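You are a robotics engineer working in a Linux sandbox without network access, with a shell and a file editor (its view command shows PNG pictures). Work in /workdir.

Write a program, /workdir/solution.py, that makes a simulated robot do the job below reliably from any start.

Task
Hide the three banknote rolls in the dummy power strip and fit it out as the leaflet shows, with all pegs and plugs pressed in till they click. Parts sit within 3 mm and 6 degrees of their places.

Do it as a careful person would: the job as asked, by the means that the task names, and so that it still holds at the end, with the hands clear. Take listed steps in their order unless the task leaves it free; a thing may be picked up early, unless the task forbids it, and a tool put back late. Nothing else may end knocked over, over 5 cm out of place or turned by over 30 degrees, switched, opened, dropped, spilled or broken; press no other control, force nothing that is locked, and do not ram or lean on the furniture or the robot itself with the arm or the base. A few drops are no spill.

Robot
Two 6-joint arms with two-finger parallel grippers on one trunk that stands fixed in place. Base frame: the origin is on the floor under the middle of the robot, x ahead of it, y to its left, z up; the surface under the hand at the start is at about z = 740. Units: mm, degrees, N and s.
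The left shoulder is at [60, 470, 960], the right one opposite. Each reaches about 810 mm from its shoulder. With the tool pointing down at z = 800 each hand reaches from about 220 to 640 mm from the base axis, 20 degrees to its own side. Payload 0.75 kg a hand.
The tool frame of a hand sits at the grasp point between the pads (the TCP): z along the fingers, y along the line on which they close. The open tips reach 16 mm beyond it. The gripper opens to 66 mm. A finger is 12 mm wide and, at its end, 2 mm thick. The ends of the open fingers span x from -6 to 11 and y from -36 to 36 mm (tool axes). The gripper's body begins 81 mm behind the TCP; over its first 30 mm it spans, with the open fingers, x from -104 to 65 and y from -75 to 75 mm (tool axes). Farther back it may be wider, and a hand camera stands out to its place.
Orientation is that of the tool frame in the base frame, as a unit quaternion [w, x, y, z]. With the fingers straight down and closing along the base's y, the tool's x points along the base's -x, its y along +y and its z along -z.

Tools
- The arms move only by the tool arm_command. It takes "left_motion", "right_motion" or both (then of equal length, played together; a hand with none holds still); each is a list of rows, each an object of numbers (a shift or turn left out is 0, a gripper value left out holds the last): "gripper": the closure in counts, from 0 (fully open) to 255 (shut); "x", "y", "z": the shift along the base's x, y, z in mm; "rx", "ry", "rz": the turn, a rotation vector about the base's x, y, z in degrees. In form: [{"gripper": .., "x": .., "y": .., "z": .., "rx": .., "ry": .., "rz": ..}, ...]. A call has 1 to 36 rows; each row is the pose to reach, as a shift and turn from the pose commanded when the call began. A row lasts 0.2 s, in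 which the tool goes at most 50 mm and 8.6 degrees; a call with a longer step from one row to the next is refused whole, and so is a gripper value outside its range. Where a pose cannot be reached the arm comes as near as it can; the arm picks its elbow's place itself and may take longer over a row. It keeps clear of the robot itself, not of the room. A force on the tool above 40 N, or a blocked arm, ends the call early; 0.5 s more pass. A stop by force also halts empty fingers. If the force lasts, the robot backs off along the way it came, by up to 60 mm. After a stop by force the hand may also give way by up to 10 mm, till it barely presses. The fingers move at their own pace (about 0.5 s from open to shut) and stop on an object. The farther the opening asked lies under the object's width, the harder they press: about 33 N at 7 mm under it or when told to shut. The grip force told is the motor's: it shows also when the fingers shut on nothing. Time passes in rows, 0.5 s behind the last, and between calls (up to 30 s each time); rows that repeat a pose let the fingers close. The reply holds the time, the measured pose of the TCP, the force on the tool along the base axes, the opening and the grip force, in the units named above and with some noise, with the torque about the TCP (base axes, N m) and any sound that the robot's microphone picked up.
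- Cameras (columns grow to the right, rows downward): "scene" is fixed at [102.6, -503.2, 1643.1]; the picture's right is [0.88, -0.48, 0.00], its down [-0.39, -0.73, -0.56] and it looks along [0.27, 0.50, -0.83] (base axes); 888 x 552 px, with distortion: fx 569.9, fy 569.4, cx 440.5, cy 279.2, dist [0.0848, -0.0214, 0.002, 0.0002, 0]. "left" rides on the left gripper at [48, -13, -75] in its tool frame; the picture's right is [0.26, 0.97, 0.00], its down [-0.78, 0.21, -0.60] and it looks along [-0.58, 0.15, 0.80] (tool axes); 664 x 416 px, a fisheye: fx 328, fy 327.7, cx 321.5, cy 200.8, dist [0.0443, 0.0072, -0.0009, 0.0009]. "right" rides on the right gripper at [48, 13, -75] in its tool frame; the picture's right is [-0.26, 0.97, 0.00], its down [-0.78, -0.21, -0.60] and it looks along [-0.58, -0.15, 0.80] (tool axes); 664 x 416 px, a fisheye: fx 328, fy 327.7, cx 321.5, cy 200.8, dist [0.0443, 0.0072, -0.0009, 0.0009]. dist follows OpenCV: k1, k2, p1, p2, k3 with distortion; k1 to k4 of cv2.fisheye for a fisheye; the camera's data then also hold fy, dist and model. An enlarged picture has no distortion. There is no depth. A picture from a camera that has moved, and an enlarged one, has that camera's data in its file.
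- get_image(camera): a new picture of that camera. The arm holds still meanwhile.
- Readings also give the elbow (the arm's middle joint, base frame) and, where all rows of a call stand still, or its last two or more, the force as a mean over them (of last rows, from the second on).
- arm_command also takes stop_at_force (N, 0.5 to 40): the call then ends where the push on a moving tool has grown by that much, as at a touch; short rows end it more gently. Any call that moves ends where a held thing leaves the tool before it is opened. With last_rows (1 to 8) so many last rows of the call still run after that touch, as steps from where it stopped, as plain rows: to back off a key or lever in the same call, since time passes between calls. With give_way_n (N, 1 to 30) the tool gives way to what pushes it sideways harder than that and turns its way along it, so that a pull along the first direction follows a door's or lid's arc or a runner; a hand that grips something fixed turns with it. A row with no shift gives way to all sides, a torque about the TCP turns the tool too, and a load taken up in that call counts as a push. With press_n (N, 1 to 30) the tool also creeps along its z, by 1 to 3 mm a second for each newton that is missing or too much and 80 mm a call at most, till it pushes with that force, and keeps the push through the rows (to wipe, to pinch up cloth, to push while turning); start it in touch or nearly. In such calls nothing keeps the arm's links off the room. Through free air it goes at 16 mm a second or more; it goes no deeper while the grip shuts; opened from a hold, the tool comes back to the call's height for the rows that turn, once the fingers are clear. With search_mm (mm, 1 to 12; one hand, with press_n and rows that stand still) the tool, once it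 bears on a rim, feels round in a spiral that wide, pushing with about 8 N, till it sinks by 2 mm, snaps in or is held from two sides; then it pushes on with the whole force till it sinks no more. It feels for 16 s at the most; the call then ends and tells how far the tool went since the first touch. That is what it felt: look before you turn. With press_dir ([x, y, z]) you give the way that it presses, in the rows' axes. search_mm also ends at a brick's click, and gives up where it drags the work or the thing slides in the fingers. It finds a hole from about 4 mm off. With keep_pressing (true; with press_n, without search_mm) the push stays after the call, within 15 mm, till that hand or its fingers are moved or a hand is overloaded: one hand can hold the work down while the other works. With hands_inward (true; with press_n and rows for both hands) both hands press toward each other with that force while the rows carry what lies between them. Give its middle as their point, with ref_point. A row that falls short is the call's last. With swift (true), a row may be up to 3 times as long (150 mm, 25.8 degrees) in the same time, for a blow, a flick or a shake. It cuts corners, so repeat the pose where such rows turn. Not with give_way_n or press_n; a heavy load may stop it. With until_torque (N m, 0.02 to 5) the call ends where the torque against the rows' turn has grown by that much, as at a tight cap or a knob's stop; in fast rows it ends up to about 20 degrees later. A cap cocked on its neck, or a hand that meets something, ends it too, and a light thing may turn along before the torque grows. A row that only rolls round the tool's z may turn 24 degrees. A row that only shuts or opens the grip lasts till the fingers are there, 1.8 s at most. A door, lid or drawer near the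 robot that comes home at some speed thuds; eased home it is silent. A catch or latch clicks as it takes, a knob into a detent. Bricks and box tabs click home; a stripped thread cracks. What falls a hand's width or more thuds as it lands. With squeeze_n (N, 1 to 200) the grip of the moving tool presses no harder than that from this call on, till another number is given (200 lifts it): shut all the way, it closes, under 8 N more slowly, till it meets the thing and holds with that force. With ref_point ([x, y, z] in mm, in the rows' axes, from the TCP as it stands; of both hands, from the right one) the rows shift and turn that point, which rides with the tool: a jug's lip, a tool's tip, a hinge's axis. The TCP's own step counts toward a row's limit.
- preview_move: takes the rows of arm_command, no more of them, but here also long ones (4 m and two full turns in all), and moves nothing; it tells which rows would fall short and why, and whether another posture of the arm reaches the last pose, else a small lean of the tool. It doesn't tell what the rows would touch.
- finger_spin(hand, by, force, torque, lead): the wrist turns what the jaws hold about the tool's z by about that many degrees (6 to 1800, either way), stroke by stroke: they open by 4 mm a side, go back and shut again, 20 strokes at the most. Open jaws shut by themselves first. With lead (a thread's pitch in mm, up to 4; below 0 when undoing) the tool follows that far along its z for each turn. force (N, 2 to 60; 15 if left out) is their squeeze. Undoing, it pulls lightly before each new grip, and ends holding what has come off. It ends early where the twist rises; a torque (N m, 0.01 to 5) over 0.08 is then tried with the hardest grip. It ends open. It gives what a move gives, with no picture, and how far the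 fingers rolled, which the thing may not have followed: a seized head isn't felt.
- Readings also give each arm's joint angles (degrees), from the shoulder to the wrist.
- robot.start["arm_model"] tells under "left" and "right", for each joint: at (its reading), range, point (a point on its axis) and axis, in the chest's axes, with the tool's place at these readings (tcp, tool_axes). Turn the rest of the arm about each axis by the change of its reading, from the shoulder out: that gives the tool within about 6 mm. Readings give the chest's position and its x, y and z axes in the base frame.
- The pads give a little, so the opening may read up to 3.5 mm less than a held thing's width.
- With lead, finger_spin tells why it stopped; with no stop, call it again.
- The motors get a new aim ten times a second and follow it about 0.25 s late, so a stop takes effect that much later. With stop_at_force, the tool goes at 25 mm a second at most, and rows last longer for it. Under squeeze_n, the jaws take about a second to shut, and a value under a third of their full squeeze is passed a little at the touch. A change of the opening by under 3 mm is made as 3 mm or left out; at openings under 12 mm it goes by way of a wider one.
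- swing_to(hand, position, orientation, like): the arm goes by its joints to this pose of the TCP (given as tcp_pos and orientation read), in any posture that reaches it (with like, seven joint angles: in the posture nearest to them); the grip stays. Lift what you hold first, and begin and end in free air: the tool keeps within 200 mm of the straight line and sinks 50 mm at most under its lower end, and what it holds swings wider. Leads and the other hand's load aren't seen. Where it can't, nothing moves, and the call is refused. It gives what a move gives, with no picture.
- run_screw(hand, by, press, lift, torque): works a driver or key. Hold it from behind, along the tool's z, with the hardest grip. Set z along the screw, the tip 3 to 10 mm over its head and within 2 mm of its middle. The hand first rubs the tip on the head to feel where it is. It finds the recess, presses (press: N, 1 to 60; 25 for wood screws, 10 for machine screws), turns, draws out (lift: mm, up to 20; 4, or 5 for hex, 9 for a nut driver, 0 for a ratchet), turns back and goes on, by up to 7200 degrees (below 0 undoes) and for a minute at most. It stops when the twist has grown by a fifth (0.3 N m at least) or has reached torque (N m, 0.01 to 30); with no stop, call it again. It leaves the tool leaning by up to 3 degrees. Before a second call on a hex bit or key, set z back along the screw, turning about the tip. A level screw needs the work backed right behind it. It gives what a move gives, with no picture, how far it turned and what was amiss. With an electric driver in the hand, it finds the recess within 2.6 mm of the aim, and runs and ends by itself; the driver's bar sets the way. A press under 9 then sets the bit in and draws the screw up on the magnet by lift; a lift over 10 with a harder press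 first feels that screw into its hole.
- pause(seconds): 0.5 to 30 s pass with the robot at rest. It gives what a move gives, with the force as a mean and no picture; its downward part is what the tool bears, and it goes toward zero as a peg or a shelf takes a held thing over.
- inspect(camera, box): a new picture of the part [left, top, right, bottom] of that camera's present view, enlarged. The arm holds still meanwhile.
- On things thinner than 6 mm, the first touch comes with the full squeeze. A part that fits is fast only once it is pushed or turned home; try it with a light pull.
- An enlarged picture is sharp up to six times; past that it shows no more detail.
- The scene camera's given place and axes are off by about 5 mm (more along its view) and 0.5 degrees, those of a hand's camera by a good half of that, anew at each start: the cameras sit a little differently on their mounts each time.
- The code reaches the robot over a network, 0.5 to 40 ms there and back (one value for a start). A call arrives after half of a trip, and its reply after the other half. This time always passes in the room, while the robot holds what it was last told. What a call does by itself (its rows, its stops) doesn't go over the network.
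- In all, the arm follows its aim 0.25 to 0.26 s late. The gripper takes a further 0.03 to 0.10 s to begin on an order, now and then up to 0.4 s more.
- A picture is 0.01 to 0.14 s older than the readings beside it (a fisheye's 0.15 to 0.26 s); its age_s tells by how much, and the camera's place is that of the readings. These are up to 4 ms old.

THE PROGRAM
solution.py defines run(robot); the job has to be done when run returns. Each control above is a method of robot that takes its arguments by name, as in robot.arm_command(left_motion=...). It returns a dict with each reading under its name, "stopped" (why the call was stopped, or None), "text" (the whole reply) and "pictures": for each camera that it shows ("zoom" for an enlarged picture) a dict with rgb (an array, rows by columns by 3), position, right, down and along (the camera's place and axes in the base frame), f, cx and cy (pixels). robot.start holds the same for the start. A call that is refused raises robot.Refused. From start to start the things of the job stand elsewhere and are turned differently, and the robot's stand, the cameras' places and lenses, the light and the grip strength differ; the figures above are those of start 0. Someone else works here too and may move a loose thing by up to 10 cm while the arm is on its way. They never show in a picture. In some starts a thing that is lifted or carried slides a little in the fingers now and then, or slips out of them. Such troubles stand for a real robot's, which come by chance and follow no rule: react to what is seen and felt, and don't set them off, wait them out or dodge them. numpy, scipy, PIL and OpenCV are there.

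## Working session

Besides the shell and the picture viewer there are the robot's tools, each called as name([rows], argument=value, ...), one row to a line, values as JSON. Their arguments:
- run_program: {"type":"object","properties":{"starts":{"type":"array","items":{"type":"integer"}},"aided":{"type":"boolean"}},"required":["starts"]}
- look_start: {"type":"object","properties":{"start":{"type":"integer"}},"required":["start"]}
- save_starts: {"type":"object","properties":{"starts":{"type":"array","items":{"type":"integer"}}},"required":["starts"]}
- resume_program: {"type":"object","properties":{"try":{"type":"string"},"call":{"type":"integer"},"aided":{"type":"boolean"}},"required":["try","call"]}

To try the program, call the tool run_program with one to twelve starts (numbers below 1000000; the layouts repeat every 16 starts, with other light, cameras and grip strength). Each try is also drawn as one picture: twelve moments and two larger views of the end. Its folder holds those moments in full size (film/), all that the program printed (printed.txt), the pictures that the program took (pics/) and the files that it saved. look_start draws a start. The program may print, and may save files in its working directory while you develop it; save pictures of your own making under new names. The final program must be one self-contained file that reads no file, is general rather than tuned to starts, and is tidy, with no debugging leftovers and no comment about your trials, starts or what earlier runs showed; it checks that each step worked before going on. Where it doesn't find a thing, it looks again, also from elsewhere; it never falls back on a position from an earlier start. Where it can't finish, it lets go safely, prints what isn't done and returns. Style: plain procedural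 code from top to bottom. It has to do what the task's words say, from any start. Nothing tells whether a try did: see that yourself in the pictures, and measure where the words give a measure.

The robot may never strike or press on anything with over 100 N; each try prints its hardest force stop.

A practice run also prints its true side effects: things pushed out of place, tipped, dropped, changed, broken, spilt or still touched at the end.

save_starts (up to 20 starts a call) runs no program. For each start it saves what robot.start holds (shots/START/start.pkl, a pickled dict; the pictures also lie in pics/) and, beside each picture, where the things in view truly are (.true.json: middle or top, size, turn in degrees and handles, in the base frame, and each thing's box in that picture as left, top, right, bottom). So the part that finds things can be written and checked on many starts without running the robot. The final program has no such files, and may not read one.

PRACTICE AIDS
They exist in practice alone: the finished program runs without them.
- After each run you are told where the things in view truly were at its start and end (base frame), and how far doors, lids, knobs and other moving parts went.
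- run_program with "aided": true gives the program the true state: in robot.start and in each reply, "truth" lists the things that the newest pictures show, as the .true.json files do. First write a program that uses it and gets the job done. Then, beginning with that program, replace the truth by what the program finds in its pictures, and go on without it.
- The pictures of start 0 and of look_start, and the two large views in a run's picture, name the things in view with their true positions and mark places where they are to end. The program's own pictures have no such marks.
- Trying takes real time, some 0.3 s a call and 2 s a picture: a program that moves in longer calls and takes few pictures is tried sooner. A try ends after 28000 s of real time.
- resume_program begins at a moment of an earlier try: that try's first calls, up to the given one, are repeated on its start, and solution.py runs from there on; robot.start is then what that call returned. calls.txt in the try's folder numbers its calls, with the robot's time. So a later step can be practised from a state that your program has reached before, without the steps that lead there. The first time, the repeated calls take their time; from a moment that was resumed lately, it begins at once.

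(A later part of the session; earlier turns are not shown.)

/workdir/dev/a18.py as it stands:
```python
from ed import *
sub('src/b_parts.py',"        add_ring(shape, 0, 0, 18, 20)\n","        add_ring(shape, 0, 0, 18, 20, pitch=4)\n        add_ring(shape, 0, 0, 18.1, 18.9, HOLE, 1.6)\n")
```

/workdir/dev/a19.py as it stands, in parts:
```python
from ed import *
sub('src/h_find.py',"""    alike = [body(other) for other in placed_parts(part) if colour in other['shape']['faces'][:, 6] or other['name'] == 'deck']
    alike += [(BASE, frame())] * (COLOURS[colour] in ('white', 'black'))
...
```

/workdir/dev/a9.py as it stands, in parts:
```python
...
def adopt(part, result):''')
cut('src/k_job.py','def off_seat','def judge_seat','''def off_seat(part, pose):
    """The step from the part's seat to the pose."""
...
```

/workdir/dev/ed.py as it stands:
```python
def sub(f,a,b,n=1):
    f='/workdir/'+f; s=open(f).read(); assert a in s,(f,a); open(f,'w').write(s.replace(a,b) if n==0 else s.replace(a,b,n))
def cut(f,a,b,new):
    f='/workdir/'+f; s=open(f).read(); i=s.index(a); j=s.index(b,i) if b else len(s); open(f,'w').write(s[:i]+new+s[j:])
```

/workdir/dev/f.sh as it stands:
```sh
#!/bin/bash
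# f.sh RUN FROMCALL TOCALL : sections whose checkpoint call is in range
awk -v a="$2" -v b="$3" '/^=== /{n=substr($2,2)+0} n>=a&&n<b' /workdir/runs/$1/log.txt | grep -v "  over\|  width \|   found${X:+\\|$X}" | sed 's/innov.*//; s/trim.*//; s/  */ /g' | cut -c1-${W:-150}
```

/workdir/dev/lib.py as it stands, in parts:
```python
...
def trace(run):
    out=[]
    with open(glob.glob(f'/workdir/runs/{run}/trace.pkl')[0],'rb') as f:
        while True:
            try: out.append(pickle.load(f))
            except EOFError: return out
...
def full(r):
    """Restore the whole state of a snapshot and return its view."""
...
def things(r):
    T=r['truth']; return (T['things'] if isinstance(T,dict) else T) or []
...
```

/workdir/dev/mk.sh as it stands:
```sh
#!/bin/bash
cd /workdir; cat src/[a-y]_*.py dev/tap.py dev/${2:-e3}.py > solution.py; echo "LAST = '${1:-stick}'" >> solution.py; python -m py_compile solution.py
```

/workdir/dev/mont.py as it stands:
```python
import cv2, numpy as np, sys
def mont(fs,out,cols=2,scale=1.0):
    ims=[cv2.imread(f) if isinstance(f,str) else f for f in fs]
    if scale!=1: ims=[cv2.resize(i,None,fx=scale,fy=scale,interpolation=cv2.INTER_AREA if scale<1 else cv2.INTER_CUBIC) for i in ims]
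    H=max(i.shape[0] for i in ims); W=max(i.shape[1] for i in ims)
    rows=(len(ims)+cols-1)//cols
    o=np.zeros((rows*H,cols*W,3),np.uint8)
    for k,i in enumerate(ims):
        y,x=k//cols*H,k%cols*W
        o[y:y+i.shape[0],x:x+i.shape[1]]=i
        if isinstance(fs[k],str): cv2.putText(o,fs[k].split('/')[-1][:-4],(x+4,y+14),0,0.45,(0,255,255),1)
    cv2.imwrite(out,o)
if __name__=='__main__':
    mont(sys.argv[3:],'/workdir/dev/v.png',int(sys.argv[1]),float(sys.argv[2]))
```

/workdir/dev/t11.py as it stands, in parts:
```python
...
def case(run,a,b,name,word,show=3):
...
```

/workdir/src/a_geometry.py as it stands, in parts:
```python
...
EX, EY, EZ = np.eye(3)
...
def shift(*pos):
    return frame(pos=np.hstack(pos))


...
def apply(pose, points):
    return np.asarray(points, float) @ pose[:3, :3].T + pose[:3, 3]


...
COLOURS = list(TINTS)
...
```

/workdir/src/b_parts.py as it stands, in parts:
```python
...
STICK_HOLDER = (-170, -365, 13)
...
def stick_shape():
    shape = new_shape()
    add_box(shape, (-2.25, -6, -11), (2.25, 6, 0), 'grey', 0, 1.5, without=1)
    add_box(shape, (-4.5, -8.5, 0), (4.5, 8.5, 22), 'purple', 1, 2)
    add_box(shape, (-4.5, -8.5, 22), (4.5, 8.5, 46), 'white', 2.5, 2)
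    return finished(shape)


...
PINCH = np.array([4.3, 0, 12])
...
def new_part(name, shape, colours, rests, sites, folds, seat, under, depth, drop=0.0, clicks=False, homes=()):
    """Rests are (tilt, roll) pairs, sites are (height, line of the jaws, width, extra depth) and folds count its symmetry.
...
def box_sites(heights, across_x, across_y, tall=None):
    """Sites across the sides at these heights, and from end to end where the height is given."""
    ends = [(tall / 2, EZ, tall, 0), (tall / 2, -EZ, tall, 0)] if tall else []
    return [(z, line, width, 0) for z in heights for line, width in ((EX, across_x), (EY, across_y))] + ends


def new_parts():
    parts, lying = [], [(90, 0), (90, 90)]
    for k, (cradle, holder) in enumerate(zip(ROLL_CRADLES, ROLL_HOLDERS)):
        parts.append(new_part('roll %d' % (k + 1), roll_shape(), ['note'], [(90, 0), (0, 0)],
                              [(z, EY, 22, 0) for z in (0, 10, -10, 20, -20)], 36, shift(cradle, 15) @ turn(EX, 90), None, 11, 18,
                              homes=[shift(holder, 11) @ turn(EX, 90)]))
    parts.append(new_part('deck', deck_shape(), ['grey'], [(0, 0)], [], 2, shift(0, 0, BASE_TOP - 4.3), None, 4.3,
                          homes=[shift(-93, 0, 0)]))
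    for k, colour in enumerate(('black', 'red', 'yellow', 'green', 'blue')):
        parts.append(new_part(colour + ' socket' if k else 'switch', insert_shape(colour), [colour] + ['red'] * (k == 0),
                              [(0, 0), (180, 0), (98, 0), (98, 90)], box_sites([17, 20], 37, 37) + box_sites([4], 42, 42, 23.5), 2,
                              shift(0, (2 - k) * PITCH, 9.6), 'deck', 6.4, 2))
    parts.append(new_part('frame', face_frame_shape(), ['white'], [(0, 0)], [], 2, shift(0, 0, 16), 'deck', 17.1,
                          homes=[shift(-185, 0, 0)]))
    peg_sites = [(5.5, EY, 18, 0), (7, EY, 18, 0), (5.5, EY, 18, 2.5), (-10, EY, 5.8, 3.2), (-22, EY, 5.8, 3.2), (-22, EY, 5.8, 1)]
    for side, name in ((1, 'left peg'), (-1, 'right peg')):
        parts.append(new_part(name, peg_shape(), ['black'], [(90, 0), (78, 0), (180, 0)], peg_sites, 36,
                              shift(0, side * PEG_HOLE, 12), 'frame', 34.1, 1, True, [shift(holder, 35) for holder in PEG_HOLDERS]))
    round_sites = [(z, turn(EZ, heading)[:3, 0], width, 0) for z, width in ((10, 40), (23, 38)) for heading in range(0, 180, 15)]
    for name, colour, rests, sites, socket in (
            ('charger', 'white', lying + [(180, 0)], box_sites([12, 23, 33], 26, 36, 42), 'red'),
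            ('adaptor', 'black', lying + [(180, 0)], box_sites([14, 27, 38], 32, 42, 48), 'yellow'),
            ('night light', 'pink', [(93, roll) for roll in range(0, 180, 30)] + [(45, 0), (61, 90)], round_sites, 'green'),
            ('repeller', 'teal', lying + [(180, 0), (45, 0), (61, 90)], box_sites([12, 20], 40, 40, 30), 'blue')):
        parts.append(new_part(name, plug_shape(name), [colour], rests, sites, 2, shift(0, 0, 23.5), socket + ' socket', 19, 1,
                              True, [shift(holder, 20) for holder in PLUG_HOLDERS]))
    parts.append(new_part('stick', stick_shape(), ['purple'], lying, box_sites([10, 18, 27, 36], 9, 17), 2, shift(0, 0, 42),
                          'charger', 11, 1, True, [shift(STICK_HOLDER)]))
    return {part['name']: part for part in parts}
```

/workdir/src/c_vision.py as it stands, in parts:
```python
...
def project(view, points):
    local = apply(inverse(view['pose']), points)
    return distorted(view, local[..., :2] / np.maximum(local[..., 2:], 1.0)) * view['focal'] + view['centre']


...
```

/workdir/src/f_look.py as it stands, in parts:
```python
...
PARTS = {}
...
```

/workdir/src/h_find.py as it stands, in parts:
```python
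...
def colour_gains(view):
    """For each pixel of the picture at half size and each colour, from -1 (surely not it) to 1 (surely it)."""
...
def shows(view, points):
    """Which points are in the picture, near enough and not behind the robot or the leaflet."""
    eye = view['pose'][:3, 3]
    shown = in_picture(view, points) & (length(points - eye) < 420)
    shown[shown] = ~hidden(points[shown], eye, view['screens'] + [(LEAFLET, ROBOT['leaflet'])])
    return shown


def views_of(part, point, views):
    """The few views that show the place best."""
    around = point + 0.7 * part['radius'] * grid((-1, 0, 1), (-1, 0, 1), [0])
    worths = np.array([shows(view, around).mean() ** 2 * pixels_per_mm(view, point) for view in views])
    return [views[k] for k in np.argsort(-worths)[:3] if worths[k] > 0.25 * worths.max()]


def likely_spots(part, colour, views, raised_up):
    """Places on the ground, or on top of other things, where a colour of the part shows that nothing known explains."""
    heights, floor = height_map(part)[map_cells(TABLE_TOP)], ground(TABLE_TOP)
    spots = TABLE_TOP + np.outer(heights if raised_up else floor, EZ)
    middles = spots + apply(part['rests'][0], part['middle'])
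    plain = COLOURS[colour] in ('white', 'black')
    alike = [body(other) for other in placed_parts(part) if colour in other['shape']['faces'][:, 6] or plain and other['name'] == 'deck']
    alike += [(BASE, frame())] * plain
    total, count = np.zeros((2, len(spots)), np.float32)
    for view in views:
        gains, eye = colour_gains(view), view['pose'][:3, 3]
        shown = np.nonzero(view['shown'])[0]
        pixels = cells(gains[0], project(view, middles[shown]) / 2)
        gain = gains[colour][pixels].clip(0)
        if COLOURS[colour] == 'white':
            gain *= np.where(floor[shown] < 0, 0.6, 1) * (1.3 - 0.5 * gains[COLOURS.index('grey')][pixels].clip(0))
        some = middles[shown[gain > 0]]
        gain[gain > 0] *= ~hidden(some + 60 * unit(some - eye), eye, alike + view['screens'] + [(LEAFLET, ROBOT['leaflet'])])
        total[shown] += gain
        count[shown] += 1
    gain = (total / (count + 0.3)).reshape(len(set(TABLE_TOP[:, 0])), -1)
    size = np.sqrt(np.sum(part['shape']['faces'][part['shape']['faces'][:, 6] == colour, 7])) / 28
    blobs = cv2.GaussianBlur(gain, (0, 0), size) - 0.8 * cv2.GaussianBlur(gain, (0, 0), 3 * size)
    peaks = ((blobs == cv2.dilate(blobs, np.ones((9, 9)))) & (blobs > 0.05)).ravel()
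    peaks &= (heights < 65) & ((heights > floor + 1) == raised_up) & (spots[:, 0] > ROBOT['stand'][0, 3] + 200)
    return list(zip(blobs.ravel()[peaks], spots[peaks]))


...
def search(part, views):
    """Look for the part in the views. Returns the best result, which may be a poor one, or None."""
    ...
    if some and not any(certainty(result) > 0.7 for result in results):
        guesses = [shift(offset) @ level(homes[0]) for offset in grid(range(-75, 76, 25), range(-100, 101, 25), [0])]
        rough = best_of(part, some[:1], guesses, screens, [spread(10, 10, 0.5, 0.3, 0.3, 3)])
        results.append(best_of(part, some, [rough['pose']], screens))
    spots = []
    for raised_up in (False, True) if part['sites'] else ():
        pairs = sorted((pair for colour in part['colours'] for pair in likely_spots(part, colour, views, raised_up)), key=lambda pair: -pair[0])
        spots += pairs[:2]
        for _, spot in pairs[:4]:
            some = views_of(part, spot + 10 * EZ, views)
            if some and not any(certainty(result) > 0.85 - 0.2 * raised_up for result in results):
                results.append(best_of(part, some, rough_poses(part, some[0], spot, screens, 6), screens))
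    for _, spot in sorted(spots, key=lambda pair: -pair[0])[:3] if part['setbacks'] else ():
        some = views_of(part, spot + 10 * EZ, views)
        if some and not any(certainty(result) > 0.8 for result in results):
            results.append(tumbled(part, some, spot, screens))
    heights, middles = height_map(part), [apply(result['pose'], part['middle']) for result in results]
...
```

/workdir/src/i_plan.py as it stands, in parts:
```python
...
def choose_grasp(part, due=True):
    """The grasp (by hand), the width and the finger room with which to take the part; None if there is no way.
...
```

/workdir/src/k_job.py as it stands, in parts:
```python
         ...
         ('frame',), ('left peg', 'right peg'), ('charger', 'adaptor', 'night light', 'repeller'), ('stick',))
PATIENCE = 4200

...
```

```bash
cd /workdir/dev; export OMP_NUM_THREADS=1; cat > t12.py <<'E'
from lib import *
def say(*a): pass
T=trace('030_start33')
for r in T:
    if r['tag']=='at':
        t=[t for t in things(r) if 'charger' in t['name']]
        p=r['parts']['charger']
        if r['call']<140 or 1030<r['call']<1130: print(r['call'],[(x['centre'],x['tilt']) for x in t],None if p['pose'] is None else p['pose'][:3,3])
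E
python t12.py | head -80; grep -n "charger" ../runs/030_start33/log.txt | head -30; ls ../runs/030_start33/ ../runs/030_start33/film
```

```text
7 [([664.0, -281.0, 753.0], 90)] None
10 [([664.0, -281.0, 753.0], 90)] None
13 [([664.0, -281.0, 753.0], 90)] None
15 [([664.0, -281.0, 753.0], 90)] None
17 [([664.0, -281.0, 753.0], 90)] None
20 [([664.0, -281.0, 753.0], 90)] None
22 [([664.0, -281.0, 753.0], 90)] None
24 [([664.0, -281.0, 753.0], 90)] None
27 [([664.0, -281.0, 753.0], 90)] None
29 [([664.0, -281.0, 753.0], 90)] None
31 [([664.0, -281.0, 753.0], 90)] None
33 [([664.0, -281.0, 753.0], 90)] None
37 [([664.0, -281.0, 753.0], 90)] None
39 [([664.0, -281.0, 753.0], 90)] None
41 [([664.0, -281.0, 753.0], 90)] None
43 [([664.0, -281.0, 753.0], 90)] None
45 [([664.0, -281.0, 753.0], 90)] None
47 [([664.0, -281.0, 753.0], 90)] None
49 [([664.0, -281.0, 753.0], 90)] None
51 [([664.0, -281.0, 753.0], 90)] None
53 [([664.0, -281.0, 753.0], 90)] None
55 [([664.0, -281.0, 753.0], 90)] None
57 [([664.0, -281.0, 753.0], 90)] None
59 [([664.0, -281.0, 753.0], 90)] None
62 [([664.0, -281.0, 753.0], 90)] None
80 [([664.0, -281.0, 753.0], 90)] None
82 [([664.0, -281.0, 753.0], 90)] None
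84 [([664.0, -281.0, 753.0], 90)] None
120 [([664.0, -281.0, 753.0], 90)] None
1039 [([664.0, -281.0, 753.0], 90)] None
1041 [([664.0, -281.0, 753.0], 90)] None
1043 [([664.0, -281.0, 753.0], 90)] None
1045 [([664.0, -281.0, 753.0], 90)] None
1048 [([664.0, -281.0, 753.0], 90)] None
1051 [([664.0, -281.0, 753.0], 90)] None
1053 [([664.0, -281.0, 753.0], 90)] None
1055 [([664.0, -281.0, 753.0], 90)] None
1057 [([664.0, -281.0, 753.0], 90)] None
1060 [([664.0, -281.0, 753.0], 90)] None
1063 [([664.0, -281.0, 753.0], 90)] None
1065 [([664.0, -281.0, 753.0], 90)] None
1067 [([664.0, -281.0, 753.0], 90)] None
1069 [([664.0, -281.0, 753.0], 90)] None
1071 [([664.0, -281.0, 753.0], 90)] None
1073 [([664.0, -281.0, 753.0], 90)] None
1076 [([664.0, -281.0, 753.0], 90)] None
1078 [([664.0, -281.0, 753.0], 90)] None
1081 [([664.0, -281.0, 753.0], 90)] [-277.14  -98.77   32.6 ]
1083 [([664.0, -281.0, 753.0], 90)] None
1085 [([664.0, -281.0, 753.0], 90)] None
1088 [([664.0, -281.0, 753.0], 90)] None
1090 [([664.0, -281.0, 753.0], 90)] None
1092 [([664.0, -281.0, 753.0], 90)] [ 146.52 -332.3     5.08]
1115 [([376.0, 11.0, 761.0], 90)] None
1117 [([376.0, 11.0, 761.0], 90)] None
1119 [([376.0, 11.0, 761.0], 90)] [-151.2   -27.96   13.  ]
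668:=== #1037 charger clock 1989.4 cpu 230.81
669:charger 0 1989.4
671:charger 1 2090.2
672:   found charger 0.67 0.52 [-277.14  -98.77   32.6 ]
673:   close charger 0.27 0.72
674:   found charger 0.76 0.98 [ 146.52 -332.3     5.08]
675:   close charger 0.86 1.0
678:   there charger 1.0 0.89
679:   there charger 1.0 0.73
685:   DROP charger 1.0 [-150.16  -30.23   41.64]
687:charger 2 2257.1
688:   found charger 0.87 0.99 [-151.2   -27.96   13.  ]
689:   close charger 0.85 1.0
692:   there charger 0.6 0.76
693:   there charger 1.0 0.68
709:charger 3 2322.5
710:   close charger 0.77 1.0
711:   close charger 0.69 1.0
712:   close charger 0.68 1.0
715:   there charger 0.78 0.95
716:   there charger 0.98 0.91
743:   there charger 0.98 0.82
868:   check charger 0.97 0.73
../runs/030_start33/:
calls.txt
film
film.png
log.txt
pics
printed.txt
solution.py
states
trace.pkl

../runs/030_start33/film:
00_0s.png
01_84s.png
02_258s.png
03_617s.png
04_1045s.png
05_1449s.png
06_1982s.png
07_2741s.png
08_3551s.png
09_4364s.png
10_5093s.png
11_5806s.png
```

```bash
cd /workdir/dev; export OMP_NUM_THREADS=1; cat > t12.py <<'E'
from t11 import *
p,V,c=case('030_start33',1037,1075,'charger','charger'); p['pose']=None
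some=views_of(p,c,V); ims=[]
for v in some:
    ims.append(cv2.resize((v['rgb'][...,::-1]).astype(np.uint8),(498,312)))
    g=colour_gains(v)[COLOURS.index('white')]
    ims.append(cv2.resize(cv2.cvtColor(((g+1)*127).astype(np.uint8),cv2.COLOR_GRAY2BGR),(498,312)))
    print(project(v,c)*.75)
print([bool(shows(v,c[None])[0]) for v in V])
sp=sorted(likely_spots(p,COLOURS.index('white'),V,False),key=lambda x:-x[0])
print([(round(float(g),2),s) for g,s in sp[:14]])
mont(ims,'v.png',2,1)
E
python t12.py
```

```text
030_start33 charger 16 [1039] true [ 137. -331.    5.] -97.0 90 last None setbacks 0
[200.3  233.27]
[146.25 124.73]
[170.01 179.64]
[False, False, True, False, False, False, False, True, False, False, False, False, False, False, False, False]
[(0.34, array([-290., -356.,   -8.])), (0.32, array([-290., -464.,   -8.])), (0.31, array([-290., -288.,   -8.])), (0.29, array([-290.,  388.,   -8.])), (0.27, array([-290., -560.,   -8.])), (0.25, array([ 134., -332.,   -8.])), (0.25, array([-290.,  300.,   -8.])), (0.24, array([-290., -104.,   -8.])), (0.22, array([-290.,  220.,   -8.])), (0.21, array([-290.,  100.,   -8.])), (0.2, array([-290.,  568.,   -8.])), (0.17, array([-290.,  452.,   -8.])), (0.13, array([-158., -560.,   -8.])), (0.1, array([-290.,   12.,   -8.]))]
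```

View /workdir/dev/v.png

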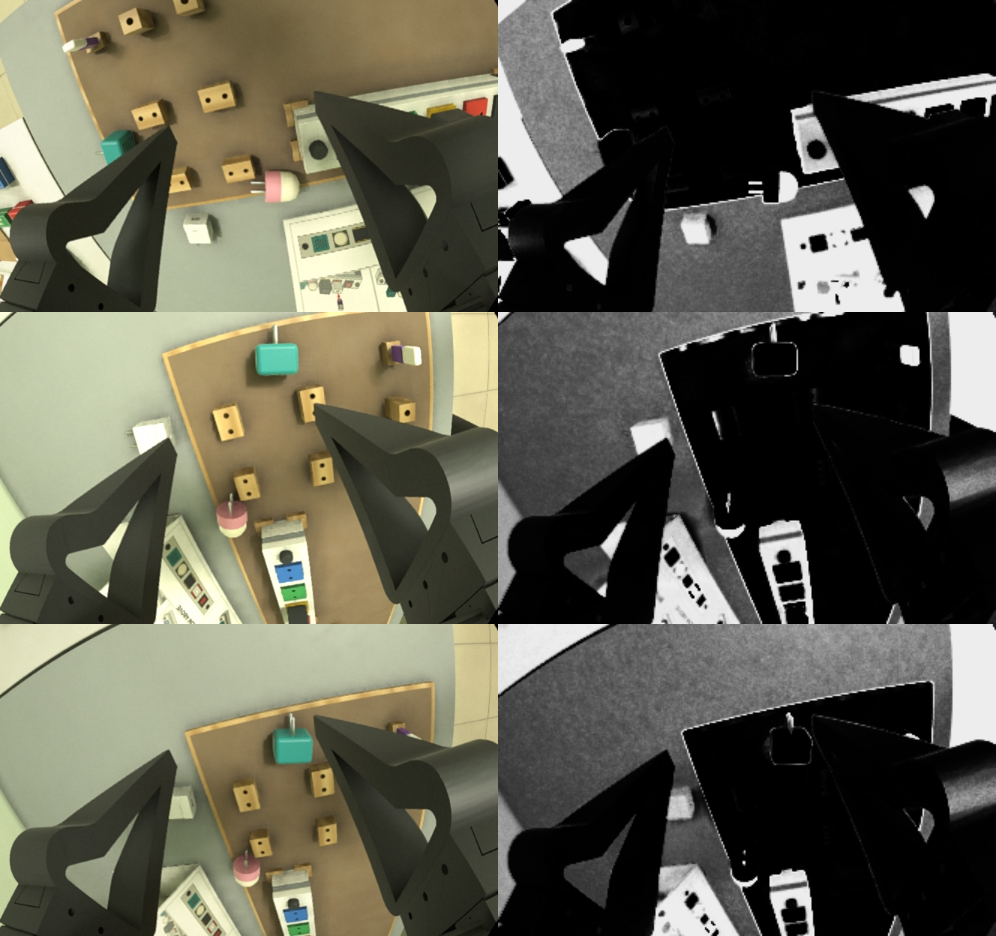

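```bash
cd /workdir/dev; export OMP_NUM_THREADS=1; cat > a20.py <<'E'
from ed import *
sub('src/h_find.py',"""    peaks = ((blobs == cv2.dilate(blobs, np.ones((9, 9)))) & (blobs > 0.05)).ravel()
""","""    peaks = np.pad(((blobs == cv2.dilate(blobs, np.ones((9, 9)))) & (blobs > 0.05))[1:-1, 1:-1], 1).ravel()
""")
sub('src/h_find.py',"for _, spot in pairs[:4]:","for _, spot in pairs[:5]:")
E
python a20.py && cat > t12.py <<'E'
from t11 import *
p,V,c=case('030_start33',1037,1075,'charger','charger'); p['pose']=None
r=search(p,V); print(r['quality'],r['seen'],r['pose'][:3,3])
T=trace('030_start28')
print([t['name'] for t in things(T[-5])])
for r in T:
    if r['tag']=='at' and r['call']>1320:
        t=[t for t in things(r) if 'stick' in t['name'] or 'lamp' in t['name']]
        p=r['parts']['stick']
        print(r['call'],[(x['centre'],x['tilt']) for x in t],None if p['pose'] is None else p['pose'][:3,3])
E
python t12.py; ./f.sh 030_start28 1322 2000 | head -60
```

```text
030_start33 charger 16 [1039] true [ 137. -331.    5.] -97.0 90 last None setbacks 0
0.640025910637004 0.9989545635255249 [ 146.5  -332.7     5.15]
['blue banknote roll', 'blue banknote roll', 'blue banknote roll', 'socket deck', 'switch insert', 'red socket insert', 'yellow socket insert', 'green socket insert', 'blue socket insert', 'face frame', 'locking peg', 'locking peg', 'phone charger', 'mains adaptor', 'night light', 'mosquito repeller']
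1321 [] [-169.75 -365.15   13.39]
1324 [] [-169.75 -365.15   13.39]
1326 [] [-170.22 -365.08   13.4 ]
1344 [] None
1346 [] None
1348 [] [ 84.72 -10.85  12.84]
1351 [] None
1354 [] None
1357 [] None
1359 [] None
1361 [] None
1363 [] None
1365 [] None
1367 [] None
1369 [] None
1371 [] None
1373 [] None
1375 [] None
1377 [] None
1379 [] None
1381 [] None
1383 [] None
1387 [] None
1389 [] None
1392 [] None
1395 [] None
1397 [] [ -1.02  50.27 111.43]
1443 [] [ -0.46  53.87 101.24]
1446 [] [ -0.46  53.87 101.24]
=== #1322 stick clock 2558.4 cpu 309.7
stick 0 2558.4
 close stick 0.79 0.92
 close stick 0.84 0.97
 off seat [-170.12 -418.6 -87.76 0.16 0.48 1.98] 0
 plan 0.95 8 9 [('right', ([ 0.02, -0.64, -0.77]))] [-170.13 -364.95 13.48]
 there stick 0.65 0.83
 there stick 0.69 0.92
 miss 0.34 [([-0.06, 0.06, -1.02, -0.59, 0.47, 0.06])]
 widths [8.1] 9
 grip right 0.84 0.84 [-0.37 -0.1 -0.24 0.29 -0.37 0.13] 
 place True 8 0.0 0.59
 DROP stick 1.0 [ 1.25 54.07 139.92]
 SETBACK it slipped out of the fingers
stick 1 2595.6
 close stick 0.04 0.98
 SETBACK it is not to be seen
stick 2 2791.3
 close stick 0.83 1.0
 off seat [ 0.65 -5.22 8.63 25.21 2.77 -0.21] 0
 plan 0.93 8 9 [('left', ([-0.04, -0.34, -0.94]))] [ 0.64 48.43 109.87]
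 there stick 0.83 0.8
 there stick 0.81 0.84
 miss 0.32 [([-0.19, -0.23, -0.4 , 0.09, 0.16, 0.27])]
 widths [8.1] 9
 grip left 0.67 0.67 [-0.27 -0.06 -0.41 0.72 -0.18 -0.15] 
 place True 8 0.0 0.58
 grip left 0.62 0.62 [ 0.06 -0.04 -0.12 0.19 -0.02 -0.18] 
 grip left 0.55 0.55 [ 0.05 -0.04 -0.1 0.11 -0.01 -0.06] 
 grip left 0.61 0.61 [ 0.04 -0.03 -0.08 0.05 0.01 -0.02] 
 settle 0 [[0.22 0.01 0.27]] [-0.2 0.22]
 grip left 0.56 0.56 [ 0.05 -0.02 -0.07 0.03 0.03 -0.01] 
 push 0.0 read [-13.24 9.78 7.16 0.06 0.3 -0.33] off [ 0.77 -0.38 5.1 ] [-0.27 0.35 0.44] 
 push 4.0 read [15.2 -8.72 4.15 -0.22 0.26 -0.18] off [ 0.25 -0.55 5.14] [-0.14 -0.14 0.26] 
 push 8.0 read [-10.78 4.6 9.24 -0.25 -0.25 0.37] off [-0.4 0.23 4.34] [ 0.38 -0.26 -0.21] 
 push 12.0 read [ 2.81 -4.17 16.89 -0.05 -0.3 0.16] off [ 0.1 -0.39 4.3 ] [ 0.01 -0.19 -0.24] 
 #1435 arm_command None ['heard: snap']
 push 15.0 read [12.4 -9.58 15.27 -0.36 0.06 -0.23] off [-1.17 0.79 1.62] [0.14 0.06 0.06] 
 there stick 0.76 0.63
 off seat [-0.28 0.2 -0.56 -0.14 0.26 -0.25] 1
 check stick 0.91 0.54
UNDONE [] setbacks 27
=== #1448 end clock 2939.5 cpu 470.58
```

```bash
cd /workdir/dev; export OMP_NUM_THREADS=1; cat ../src/j_handle.py; ./f.sh 030_start33 1340 5000 | grep -v "grip \|there" | head -70
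```

```text
# ---------------------------------------------------------------- taking a part
# Long parts are carried by both hands. Each hand keeps its own estimate (grip) of the part's pose in it.

STEADY = spread(0.1, 0.05, 0.1, 0.1, 0.2, 0.1)
SLID = spread(2.5, 0.5, 2.5, 2, 7, 2)
SIGHT_LINE = block_shape(((-4.2, -4.2, 0), (4.2, 4.2, 80)))


def drawn_back(tool, gap):
    """The tool's pose lifted by the gap, square to the line on which the fingers close."""
    return shift(gap * unit(EZ - tool[2, 1] * tool[:3, 1])) @ tool


def opening_for(width, room):
    return np.clip(width + max(4, room + 2), 13, 66)


def approach(goals, width=None):
    """Take the hands to their goals through free air."""
    if len(goals) == 1:
        clear_for(*next(iter(goals.items())))
    follow({hand: route(hand, goal) for hand, goal in goals.items()}, width)


def watch(part, hands):
    """Sharpen the pose of a lying part with each hand's camera, and make sure that it still lies there that way."""
    for hand in hands:
        view, screens = look(hand, part), screens_for(part)
        observe(part, view)
        _, seen, quality = rating(part, part['pose'], [view], screens)
        say('   there', part['name'], seen, quality)
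        if seen > 0.25 and quality < 0.55 and part['sites']:
            result = fitted(part, [view], part['pose'], screens, LEANING)
            say('   refit', result['quality'], step_between(part['pose'], result['pose']))
            if result['quality'] > max(0.65, quality + 0.2):
                part['pose'], part['doubt'], quality = result['pose'], result['doubt'], result['quality']
                observe(part, view)
        snapshot('watch', view, hand=hand, name=part['name'])
        if seen > 0.25 and quality < 0.4:
            lose(part)
            raise Setback('it is not where it was')
        crosswise = part['pose'] @ turn(EZ, 90)
        if part['square'] and rating(part, crosswise, [view], screens)[0] > rating(part, part['pose'], [view], screens)[0] + 100:
            part['pose'] = part['last'] = crosswise
            raise Setback('it lies crosswise')


def take(part, plan):
    """Go down round the part, shut the fingers on it and lift it."""
    grasps, opening = plan['grasps'], opening_for(plan['width'], plan['room'])
    spots = dict.fromkeys(grasps, PINCH)
    clear = 9 + apply(part['pose'], part['points'])[:, 2].max() - min(apply(part['pose'] @ grasp, PINCH)[2] for grasp in grasps.values())

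    def goals(gap):
        return {hand: drawn_back(part['pose'] @ grasp, gap) for hand, grasp in grasps.items()}

    approach(goals(clear + 25), opening)
    watch(part, grasps)
    straight(goals(clear))
    settle(goals(clear), spots, 0.8, 3)
    watch(part, grasps)
    settle(goals(clear), spots, 0.6, 3)
    straight(goals(3), pace=0.4)
    miss = settle(goals(0), spots, 0.6)
    say('   miss', miss, [step_between(tool_pose(h), g) for h, g in goals(0).items()])
    if miss > 2:
        raise Setback('the fingers did not get round it')
    grips = {hand: inverse(tool_pose(hand)) @ part['pose'] for hand in grasps}
    set_width(grasps, 0, squeeze_n=12 if part['name'].startswith('roll') else 200)
    say('   widths', [ARM[hand]['width'] for hand in grasps], plan['width'])
    if any(abs(ARM[hand]['width'] + 1 - plan['width']) > 3 + 0.08 * plan['width'] for hand in grasps):
        set_width(grasps, opening)
        raise Setback('the fingers did not shut on it as planned')
    for hand, grasp in grasps.items():
        error = step_between(frame(), shift(-PINCH) @ grips[hand] @ grasp @ shift(PINCH))
        ARM[hand].update({'load': part, 'grip': motion(PINCH, error * (1, 0, 1, 0.5, 1, 0.3)) @ inverse(grasp),
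                          'grip doubt': spread(0.8, 0.4, 0.8, 2, 2.5, 2) * (1 + 10 * plan['skew']) + roll_doubt(part, grips[hand]) / 2})
    part.update(seated=False, pressed=0, clicked=False)
    straight({hand: shift(0, 0, max(25, part['depth'] + 10)) @ tool_pose(hand) for hand in grasps}, pace=0.5)
    look_at_load(part)


def load_screens(view):
    """What hides the held part, and the line of sight to a peg's hole, which looks like the peg's tip."""
    part = ARM[view['camera']]['load']
    hole = seat_pose(part)[:3, 3]
    sight = unit(view['pose'][:3, 3] - hole)
    across = unit(np.cross(sight, EX))
    return screens_for(part) + [(SIGHT_LINE, frame(np.c_[across, np.cross(sight, across), sight], hole))] * part['name'].endswith('peg')


def fit_grip(view, grip, doubt):
    """Fit the held part, from this grip and doubt (in tool axes). Returns its merit, quality, grip and doubt."""
    part, tool = ARM[view['camera']]['load'], tool_pose(view['camera'])
    axes, pivot, screens = np.kron(np.eye(2), tool[:3, :3]), apply(tool, PINCH), load_screens(view)
    covariance = axes @ doubt @ axes.T
    step, information, _, _ = fit([view], [(part['shape'], tool @ grip)], screens, pivot, covariance)
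    pose = motion(pivot, step) @ tool @ grip
    worth, _, quality = rating(part, pose, [view], screens)
    return worth, quality, inverse(tool) @ pose, axes.T @ narrowed(covariance, tempered(information, 0.2, 0.3)) @ axes


def slid_grips(view):
    """The grips to which the held part has most likely slid between the pads."""
    arm, tool = ARM[view['camera']], tool_pose(view['camera'])
    part, pinch = arm['load'], apply(tool, PINCH)
    screens, view = screens_before(view, pinch, part['radius'] + 30, load_screens(view))
    grips = [motion(PINCH, np.r_[x, 0, z, 0, angle, 0]) @ arm['grip']
             for x, z, angle in grid(range(-20, 21, 5), range(-5, 21, 5), range(-30, 31, 15) if part['sites'] else [0])]
    merits = [merit(*agreement(view, [(part['shape'], tool @ grip)], screens, 2 * pixels_per_mm(view, pinch)))[0] for grip in grips]
    return [grips[k] for k in np.argsort(merits)[-5:]]


def displacement(part, a, b):
    """By how much the part's points differ between two poses, at the most."""
    return length(apply(a, part['points']) - apply(b, part['points'])).max()


def look_at_load(part, under=None):
    """Look with each hand that holds the part, for its pose in the hand and for the part under its seat.

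    Returns how far (mm) its pose in the hands has changed.
    """
    changes = []
    for hand in holders(part):
        arm, before = ARM[hand], tool_pose(hand)
        say('   width', arm['width'])
        if arm['width'] < 2:
            raise Setback('it slipped out of the fingers')
        view = look(hand, under)
        best = steady = fit_grip(view, arm['grip'], arm['grip doubt'] + STEADY)
        if steady[1] < 0.8:
            slid = max((fit_grip(view, grip, SLID) for grip in [arm['grip']] + slid_grips(view)), key=lambda found: found[0])
            if slid[0] > steady[0] and slid[1] > steady[1] + 0.06 + 0.018 * displacement(part, slid[2], steady[2]):
                best = slid
        changes.append(displacement(part, best[2], arm['grip']))
        say('   grip', hand, steady[1], best[1], step_between(shift(-PINCH) @ arm['grip'], shift(-PINCH) @ best[2]), 'innov', step_between(before, tool_pose(hand)))
        arm['grip'], arm['grip doubt'] = best[2:]
        place_view(hand, view)
        if under is not None:
            observe(under, view)
        snapshot('load', view, hand=hand, name=part['name'])
    return max(changes)


def let_go(part, room):
    """Open the hands that hold the part and draw them back."""
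    hands = holders(part)
    part['pose'] = part['last'] = tool_pose(hands[0]) @ ARM[hands[0]]['grip']
    part['doubt'] = spread(1.5, 3)
    relax(hands)
    for hand in hands:
        ARM[hand]['load'] = None
    set_width(hands, opening_for(ARM[hands[0]]['width'] + 1, room))
    straight({hand: drawn_back(tool_pose(hand), 35) for hand in hands}, pace=0.4)


# ---------------------------------------------------------------- putting it in its place
# The hands steer the lowest point of the part, as that is what has to find its way in.

# How far toward the shoulder and across each try is aimed, and by how much a round plug is twisted for it.
TRIES = ((0.3, 0, 0), (0.7, 0, 0), (0.8, 0.6, 5), (0.8, -0.6, -5), (1.3, 0, 10), (0, 0, -10), (0.8, 1.1, 15), (0.8, -1.1, -15), (-0.5, 0, 0))


def place_goals(part, place, gap, aside=(0, 0)):
    pose = shift(aside, gap) @ (seat_pose(part) if place['seat'] else place['pose']) @ place['twin']
    return {hand: pose @ inverse(ARM[hand]['grip']) for hand in holders(part)}


def lead_spots(part, place):
    """For each hand, the point that it steers, in the tool's frame."""
    spots = {}
    for hand in holders(part):
        grip = ARM[hand]['grip']
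        if not part['sites']:
            point = apply(inverse(grip), PINCH) * EY
        elif place['seat'] and part['under']:
            point = part['points'][:, 2].min() * EZ
        else:
            point = part['middle']
        spots[hand] = apply(grip, point)
    return spots


def height_over(part, place):
    say('     over', misses(place_goals(part, place, 0), lead_spots(part, place)))
    return misses(place_goals(part, place, 0), lead_spots(part, place))[:, 2].max()


def check_load(part, place):
    if look_at_load(part, PARTS.get(part['under']) if place['seat'] else None) > 5:
        raise Setback('it slid in the fingers')


def hover(part, place, depth):
    """Carry the held part to just above its place."""
    goals = place_goals(part, place, depth + 30)
    if len(goals) == 1:
        approach(goals)
    else:
        rise = max(0, 80 - part['pose'][2, 3])
        straight({hand: shift(0, 0, rise) @ tool_pose(hand) for hand in goals}, pace=0.6)
        straight(place_goals(part, place, 80 - (seat_pose(part) if place['seat'] else place['pose'])[2, 3]), pace=0.6)
    check_load(part, place)
    straight(place_goals(part, place, depth + 12), pace=0.5)
    settle(place_goals(part, place, depth + 12), lead_spots(part, place), 0.6, 3)
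    check_load(part, place)
    settle(place_goals(part, place, depth + 4), lead_spots(part, place), 0.5, 3)


def touch_down(part, place, aside):
    """Lower the part onto the mouth of its seat and lean on it a little. Returns whether it went in."""
    depth, hand = part['depth'], holders(part)[0]
    for gap in depth - np.array([0.5, 2.5, 4.5, 5.5])[:4 - part['clicks']]:
        nudge(place_goals(part, place, gap, aside), lead_spots(part, place), False)
        if height_over(part, place) < depth - 2.8:
            return True
    for push in (8, 14) if part['clicks'] else ():
        nudge(place_goals(part, place, depth - push, 0.5 * aside - (push - 1.5) * skid(hand)), lead_spots(part, place), False)
        if height_over(part, place) < depth - 2.8 - 0.05 * push:
            return True
    return False


def enter(part, place):
    """Feel the part into the mouth of its seat; when it lands on the rim, look again and try a little aside.

    A hand that bears on something skids away from its shoulder, so the tries begin on the near side.
    """
    depth, twin = part['depth'], place['twin']
    outward = unit(sum(skid(hand) for hand in holders(part)))
    for k, (near, across, twist) in enumerate(TRIES):
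        if k and part['round']:
            place['twin'] = twin @ turn(EZ, twist)
            straight(place_goals(part, place, depth + 5), pace=0.5)
        elif k:
            nudge(place_goals(part, place, depth + 3), lead_spots(part, place), False)
        if k % 3 < 2:
            check_load(part, place)
        aside = (across * outward[::-1] * (1, -1) - near * outward) * (0.5 if part['round'] else 1)
        settle(place_goals(part, place, depth + 1.2, aside), lead_spots(part, place), 0.25, 6)
        say('   settle', k, misses(place_goals(part, place, depth + 1.2, aside), lead_spots(part, place)), aside)
        if touch_down(part, place, aside):
            return
    raise Setback('it does not go into its seat')


def sink(part, place):
    """Lower the part until it is down or sticks, or as far as the fingers have room."""
    floor = place['lift']
    for gap in np.r_[np.arange(height_over(part, place) - 5, floor, -5), floor - 1, floor - 1]:
        nudge(place_goals(part, place, gap), lead_spots(part, place), False)
        if height_over(part, place) > gap + 4 and part['clicks'] and gap < part['depth'] - 10:
            break


def drive_home(part, place):
    """Press the held part into its seat, if the fingers have room to follow it. Returns whether it clicked."""
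    check_load(part, place)
    hand = holders(part)[0]
    part['pressed'] += 1
    return place['lift'] < 1.5 and bear_down(hand, place_goals(part, place, 0)[hand], lead_spots(part, place)[hand])


def stand_in_seat(part, height):
    """Take the part to stand in its seat at about this height."""
    part['pose'] = part['last'] = shift(0, 0, max(0, height)) @ seat_pose(part)
    if part['clicks']:
        part['doubt'] = spread(0.6, 0.6, 2.5, 1, 1, 1) if part['clicked'] else spread(1.5, 1.5, 3.5, 6, 6, 2)
    else:
        part['doubt'] = spread(1.5, 3 if part['sites'] else 0.7)


def put(part, due):
    """Put the held part in its seat if it is due and the grip allows that, else down on the way.

    Returns whether it went to its seat.
    """
    place, clicks = choose_place(part, due), ROBOT['clicks']
    say('   place', place['seat'], place['room'], place['lift'], place['cost'])
    hover(part, place, part['depth'] if place['seat'] else 0)
    if place['seat'] and not part['name'].startswith('roll'):
        enter(part, place)
    else:
        check_load(part, place)
        settle(place_goals(part, place, max(place['lift'], part['depth'] * place['seat']) + 1.5), lead_spots(part, place), 0.5, 4)
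    sink(part, place)
    if place['seat'] and part['clicks']:
        part['clicked'] = ROBOT['clicks'] > clicks or drive_home(part, place)
    height = height_over(part, place)
    let_go(part, place['room'])
    if place['seat']:
        stand_in_seat(part, height * (part['clicks'] and not part['clicked']))
    return place['seat']


def press_home(part):
    """Press on the part's top with the fingertips. Returns the hand that did it."""
    top, maps = part['points'][:, 2].max() * EZ, room_maps(part)
    width = 14.0 if part['under'].endswith('socket') else 0.0
    tilts, yaws = grid(range(-55, 56, 5), range(0, 360, 15)).T
    tips = np.c_[PINCH[0] - np.clip(tilts, -5, 5), 0 * tilts, 16 + 0 * tilts]
    tools = np.array([turn(EZ, yaw) @ turn(EY, tilt) @ DOWNWARD @ shift(-tip) for tilt, yaw, tip in zip(tilts, yaws, tips)])
    costs = np.array([tool_costs(hand, shift(apply(seat_pose(part), top)) @ tools, np.array(width), maps)[0] for hand in HANDS])
    k, best = np.unravel_index(np.argmin(costs + np.abs(tilts) / 40), costs.shape)
    if costs[k, best] == np.inf:
        raise Setback('no hand can press on it')
    hand, spots = HANDS[k], {HANDS[k]: tips[best]}
    say('   thumb', hand, tilts[best], yaws[best], costs[k, best])

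    def goals(gap):
        return {hand: shift(apply(part['pose'], top) + gap * EZ) @ tools[best]}

    approach(goals(30), 45)
    watch(part, [hand])
    say('   stands', off_seat(part, part['pose']))
    straight(goals(10), width=width, pace=0.5)
    for gap in (5, 2):
        settle(goals(gap), spots, 0.7, 3)
    nudge(goals(-1), spots, False)
    say('   touch', misses(goals(0), spots))
    part['pressed'] += 1
    part['clicked'] |= bear_down(hand, shift(apply(seat_pose(part), top)) @ tools[best], tips[best])
    stand_in_seat(part, 0 if part['clicked'] else 4)
    straight(goals(35), width=50, pace=0.5)
    return hand
=== #1382 stick clock 2781.4 cpu 409.53
stick 0 2781.4
 close stick 0.84 0.81
 off seat [-169.86 -419.04 -87.64 0.23 -0.78 0.25] 0
 plan 3.78 8 9 [('right', ([ 0.01, -0.64, -0.77]))] [-169.47 -365.27 13.3 ]
 miss 0.48 [([ 0.15, 0.38, -0.56, 0.3 , 0.26, 0.02])]
 widths [8.2] 9
 place False 8 0.0 3.41
 DROP stick 0.35 [ -98.09 -294.86 156.02]
 #1400 arm_command None ['heard: thud']
 SETBACK it slipped out of the fingers
stick 1 2819.7
 close stick 0.88 1.0
 off seat [ -90.9 -512.61 -104.39 -55.4 62.88 69.05] 0
 plan 0.14 8 17 [('right', ([-0.02, -0.14, -0.99]))] [ -90.51 -458.83 -3.45]
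 miss 0.24 [([0.13, 0.08, 0.43, 0.34, 0.09, 0.18])]
 widths [17.2] 17
 place False 8 1.42 51.2
stick 2 2876.1
 close stick 0.91 0.99
 off seat [-180.88 -241.75 -96.34 -68.35 69.99 68.63] 0
 plan 0.22 8 17 [('right', ([-0., -0., -1.]))] [-180.49 -187.98 4.6 ]
 miss 0.22 [([-0.21, -0.04, -0.21, -0.01, -0.12, 0.25])]
 widths [17.0] 17
 place False 8 0.0 50.01
stick 3 2928.6
 close stick 0.86 1.0
 off seat [-170.67 -207.03 -95.64 49.32 -80.57 44.1 ] 0
 plan 0.42 8 17 [('right', ([-0.04, 0.04, -1. ]))] [-170.28 -153.26 5.31]
 miss 0.87 [([-0.24, 0.71, -1.17, 0.19, -0.07, 0.32])]
 widths [17.0] 17
 place False 8 1.55 51.11
stick 4 2990.2
 close stick 0.96 0.96
 off seat [-170.45 -206.32 -90.84 53.32 -84.82 43.14] 0
 plan 0.18 8 17 [('right', ([-0.08, -0.02, -1. ]))] [-170.06 -152.55 10.1 ]
 miss 0.54 [([ 0.16, -0.18, -1.35, -0.62, 0.31, -0.16])]
 widths [17.2] 17
 place False 8 0.0 50.02
stick 5 3033.0
 close stick 0.89 0.98
 off seat [-171.54 -207.92 -96. 46.71 -81.29 47.31] 0
 plan 0.29 8 17 [('right', ([ 0., -0., -1.]))] [-171.16 -154.14 4.95]
 miss 0.58 [([-0. , 0.54, 0.38, 0.12, -0. , 0.25])]
 widths [17.0] 17
 place False 8 2.38 51.68
stick 6 3079.7
 close stick 1.01 0.96
 off seat [-170.21 -206.53 -93.28 46.13 -81.93 46.06] 0
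 plan 0.11 8 17 [('right', ([-0.08, -0.14, -0.99]))] [-169.82 -152.76 7.66]
 miss 0.49 [([ 0.39, -0.05, 0.54, 0.29, -0.31, 0.09])]
 widths [17.0] 17
 place False 8 0.51 50.37
stick 7 3126.3
 close stick 0.85 1.0
 off seat [-170.01 -206.6 -96.26 46.67 -81.52 46.11] 0
 plan 0.2 8 17 [('right', ([-0. , 0.01, -1. ]))] [-169.62 -152.83 4.69]
 miss 0.57 [([ 0.47, 0.03, -0.36, 0.11, -0.36, 0. ])]
 widths [16.8] 17
 place False 8 0.0 50.01
stick 8 3176.8
 close stick 0.93 0.97
 off seat [-170.88 -206.99 -95.51 47.29 -76.49 42.94] 0
 plan 0.2 8 17 [('right', ([-0.1 , -0. , -0.99]))] [-170.49 -153.21 5.43]
 miss 0.46 [([ 0.4 , 0.08, -0.28, 0.11, -0.25, -0.41])]
 widths [17.6] 17
 place False 8 1.36 50.98
=== #1710 stick clock 3334.8 cpu 434.88
stick 0 3334.8
 close stick 0.89 0.99
```

```bash
cd /workdir/dev; export OMP_NUM_THREADS=1; ./f.sh 030_start33 1710 5000 | grep -v "grip \|there" | grep "plan\|place\|SETB\|===\|push\|thumb" | tail -32; cat > t13.py <<'E'
from lib import *
import copy
def say(*a): pass
T=trace('030_start33')
R=[r for r in T if r['tag']=='watch' and r.get('name')=='stick' and 1400<r['call']<1720]
for extra in ([],[(z,EY,17,-3.5) for z in (10,18,27)],[(z,EY,17,-4.5) for z in (10,18,27)]):
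  for r in R[0:8:2]:
    PARTS.clear(); full(r); p=PARTS['stick']; p['sites']=p['sites']+extra; p['setbacks']=0
    pl=choose_grasp(p)
    if pl is None: print(None); continue
    h,g=list(pl['grasps'].items())[0]
    print(len(extra),r['call'],p['pose'][:3,3],round(pl['cost'],2),h,pl['room'],(p['pose']@g)[:3,2],apply(g,PINCH))
E
python t13.py
```

```text
=== #2713 stick clock 5061.4 cpu 517.77
 plan 0.22 8 17 [('left', ([ 0.12, -0.16, -0.98]))] [-170.61 51.84 5.82]
 place False 8 0.0 50.04
 plan 0.52 4 17 [('left', ([-0.01, -0.04, -1. ]))] [-111.23 5.01 5.12]
 place False 8 0.0 50.03
 plan 0.09 8 17 [('left', ([-0., 0., -1.]))] [-172.1 53.39 5.09]
 place False 8 0.0 50.01
 plan 0.16 8 17 [('left', ([-0.01, 0. , -1. ]))] [-170.84 53.36 4.64]
 place False 8 0.0 50.01
 plan 0.33 8 17 [('left', ([-0. , 0.01, -1. ]))] [-170.7 53.92 4.7 ]
 place False 8 0.0 50.02
 plan 0.17 8 17 [('left', ([ 0., -0., -1.]))] [-170.64 53.34 4.61]
 place False 8 0.0 50.01
 plan 0.18 8 17 [('left', ([-0.07, 0.15, -0.99]))] [-170.86 53.44 5.34]
 place False 8 0.17 50.15
 plan 0.29 8 17 [('left', ([ 0., -0., -1.]))] [-169.26 51.38 5.94]
 place False 8 0.0 50.01
 plan 0.23 8 17 [('left', ([-0. , 0.01, -1. ]))] [-171.08 52.62 4.67]
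 place False 8 0.0 50.01
=== #3034 stick clock 5593.0 cpu 546.02
 plan 0.04 8 17 [('left', ([-0., 0., -1.]))] [-171.13 52.86 4.64]
 place False 8 0.0 50.01
 plan 0.17 8 17 [('left', ([-0., -0., -1.]))] [-170.94 53.93 4.56]
 place False 8 0.0 50.01
 plan 1.44 8 17 [('left', ([ 0.15, -0.26, -0.95]))] [-170.06 53.15 7.29]
 place True 8 0.0 1.12
 push 0.0 read [-3.62 2.13 8.68 0.08 -0.08 0.15] off [ 0.98 -1.36 7.12] [-0.03 -0.19 -0.24] 
 push 4.0 read [ 8.71 -11.44 0.82 0.07 -0.34 0.26] off [-0.21 -0.44 7.86] [-0.04 -0.13 -0.17] 
 push 8.0 read [-2.48 4.48 12.11 0.09 -0.33 -0.08] off [ 0.5 -0.24 7.89] [-0.11 -0.01 -0.21] 
 push 12.0 read [ 3.73 -0.82 14.44 0.16 -0.64 0.21] off [-0.46 0.63 5.2 ] [-0.28 0.56 0.22] 
 push 15.0 read [ 3.57 -0.66 20.87 -0.07 -0.31 0.08] off [0.19 0.92 4.63] [-0.26 0.24 0.15] 
=== #3156 end clock 5806.1 cpu 557.36
0 1411 [ -90.17 -458.67   -3.48] 0.1 right 8 [ 0.01  0.04 -1.  ] [ 0.  0. 18.]
0 1443 [-180.65 -187.96    4.59] 0.05 right 8 [-0. -0. -1.] [ 0.  0. 18.]
None
0 1515 [-169.83 -152.82    9.15] 0.06 right 8 [-0.11 -0.04 -0.99] [ 0.  0. 18.]
3 1411 [ -90.17 -458.67   -3.48] 3.65 right 8 [ 0.01  0.04 -1.  ] [ 3.45 -0.   18.61]
3 1443 [-180.65 -187.96    4.59] 1.7 left 8 [-0.01 -0.5  -0.86] [ 3.03  0.   19.75]
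3 1475 [-170.58 -153.51    4.7 ] 3.62 right 8 [-0.05  0.04 -1.  ] [ 3.5  0.  18. ]
3 1515 [-169.83 -152.82    9.15] 3.63 right 8 [-0.07  0.04 -1.  ] [ 3.49  0.   17.69]
3 1411 [ -90.17 -458.67   -3.48] 3.83 right 8 [ 0.01  0.04 -1.  ] [ 4.43 -0.   18.78]
3 1443 [-180.65 -187.96    4.59] 1.72 left 8 [-0.01 -0.58 -0.82] [ 3.69  0.   20.58]
3 1475 [-170.58 -153.51    4.7 ] 3.8 right 8 [-0.05  0.04 -1.  ] [ 4.5  0.  18. ]
3 1515 [-169.83 -152.82    9.15] 3.83 right 8 [-0.07  0.04 -1.  ] [ 4.48  0.   17.61]
```

```bash
cd /workdir/dev; export OMP_NUM_THREADS=1; cat > a21.py <<'E'
from ed import *
sub('src/b_parts.py',"""    parts.append(new_part('stick', stick_shape(), ['purple'], lying, box_sites([10, 18, 27, 36], 9, 17), 2, shift(0, 0, 42),
                          'charger', 11, 1, True, [shift(STICK_HOLDER)]))
""","""    stick_sites = box_sites([10, 18, 27, 36], 9, 17) + [(z, EY, 17, -3.5) for z in (10, 18, 27)]
    parts.append(new_part('stick', stick_shape(), ['purple'], lying, stick_sites, 2, shift(0, 0, 42), 'charger', 11, 1, True,
                          [shift(STICK_HOLDER)]))
""")
sub('src/k_job.py',"PATIENCE = 4200","PATIENCE = 5000")
E
python a21.py && ./mk.sh resume e9 && echo built; sed -n '1705,1713p' ../runs/030_start33/calls.txt | cut -c1-150; cat e10.py | head -50
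```

```text
built
1705 3323.2 s get_image
1706 3327.0 s arm_command
1707 3327.0 s get_image
1708 3332.7 s arm_command
1709 3332.8 s get_image
1710 3334.8 s pause
1711 3339.9 s arm_command
1712 3343.5 s arm_command
1713 3343.5 s get_image


_run = run


def run(robot):
    robot = Counted(robot)
    if LAST == 'resume':
        restore(robot)
        ROBOT.setdefault('setbacks', 0)
        globals()['begin'] = lambda robot: True
        globals()['survey'], keep = (lambda: globals().update(survey=keep)), survey
    _run(robot)
    say('UNDONE', [n for n, p in PARTS.items() if not p['seated']], 'setbacks', ROBOT['setbacks'])
    checkpoint('end')


PATIENCE = 9000
DICE = np.random.default_rng(int(os.getcwd().split('start')[-1].split('_')[0]))
_hover = hover


def hover(part, place, depth):
    if part['sites'] and LAST != 'resume' and not part.get('tested') and DICE.random() < 0.45:
        part['tested'] = True
        (hand, goal), = place_goals(part, place, depth + 30).items()
        clear_for(hand, goal)
        path = np.array([ARM[hand]['joints']] + route(hand, goal))
        spans = np.r_[0, np.cumsum(length(np.diff(path, axis=0)) + 1e-6)]
        at = min(1, DICE.uniform(0.05, 1.25)) * spans[-1]
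        follow({hand: list(path[1:][spans[1:] < at]) + [np.array([np.interp(at, spans, c) for c in path.T])]})
        say('   DROP', part['name'], at / spans[-1], (tool_pose(hand) @ ARM[hand]['grip'])[:3, 3])
        try:
            set_width([hand], min(66, ARM[hand]['width'] + 10))
            set_width([hand], 0)
        except Setback:
            set_width([hand], 0)
        raise Setback('it slipped out of the fingers')
    _hover(part, place, depth)
```

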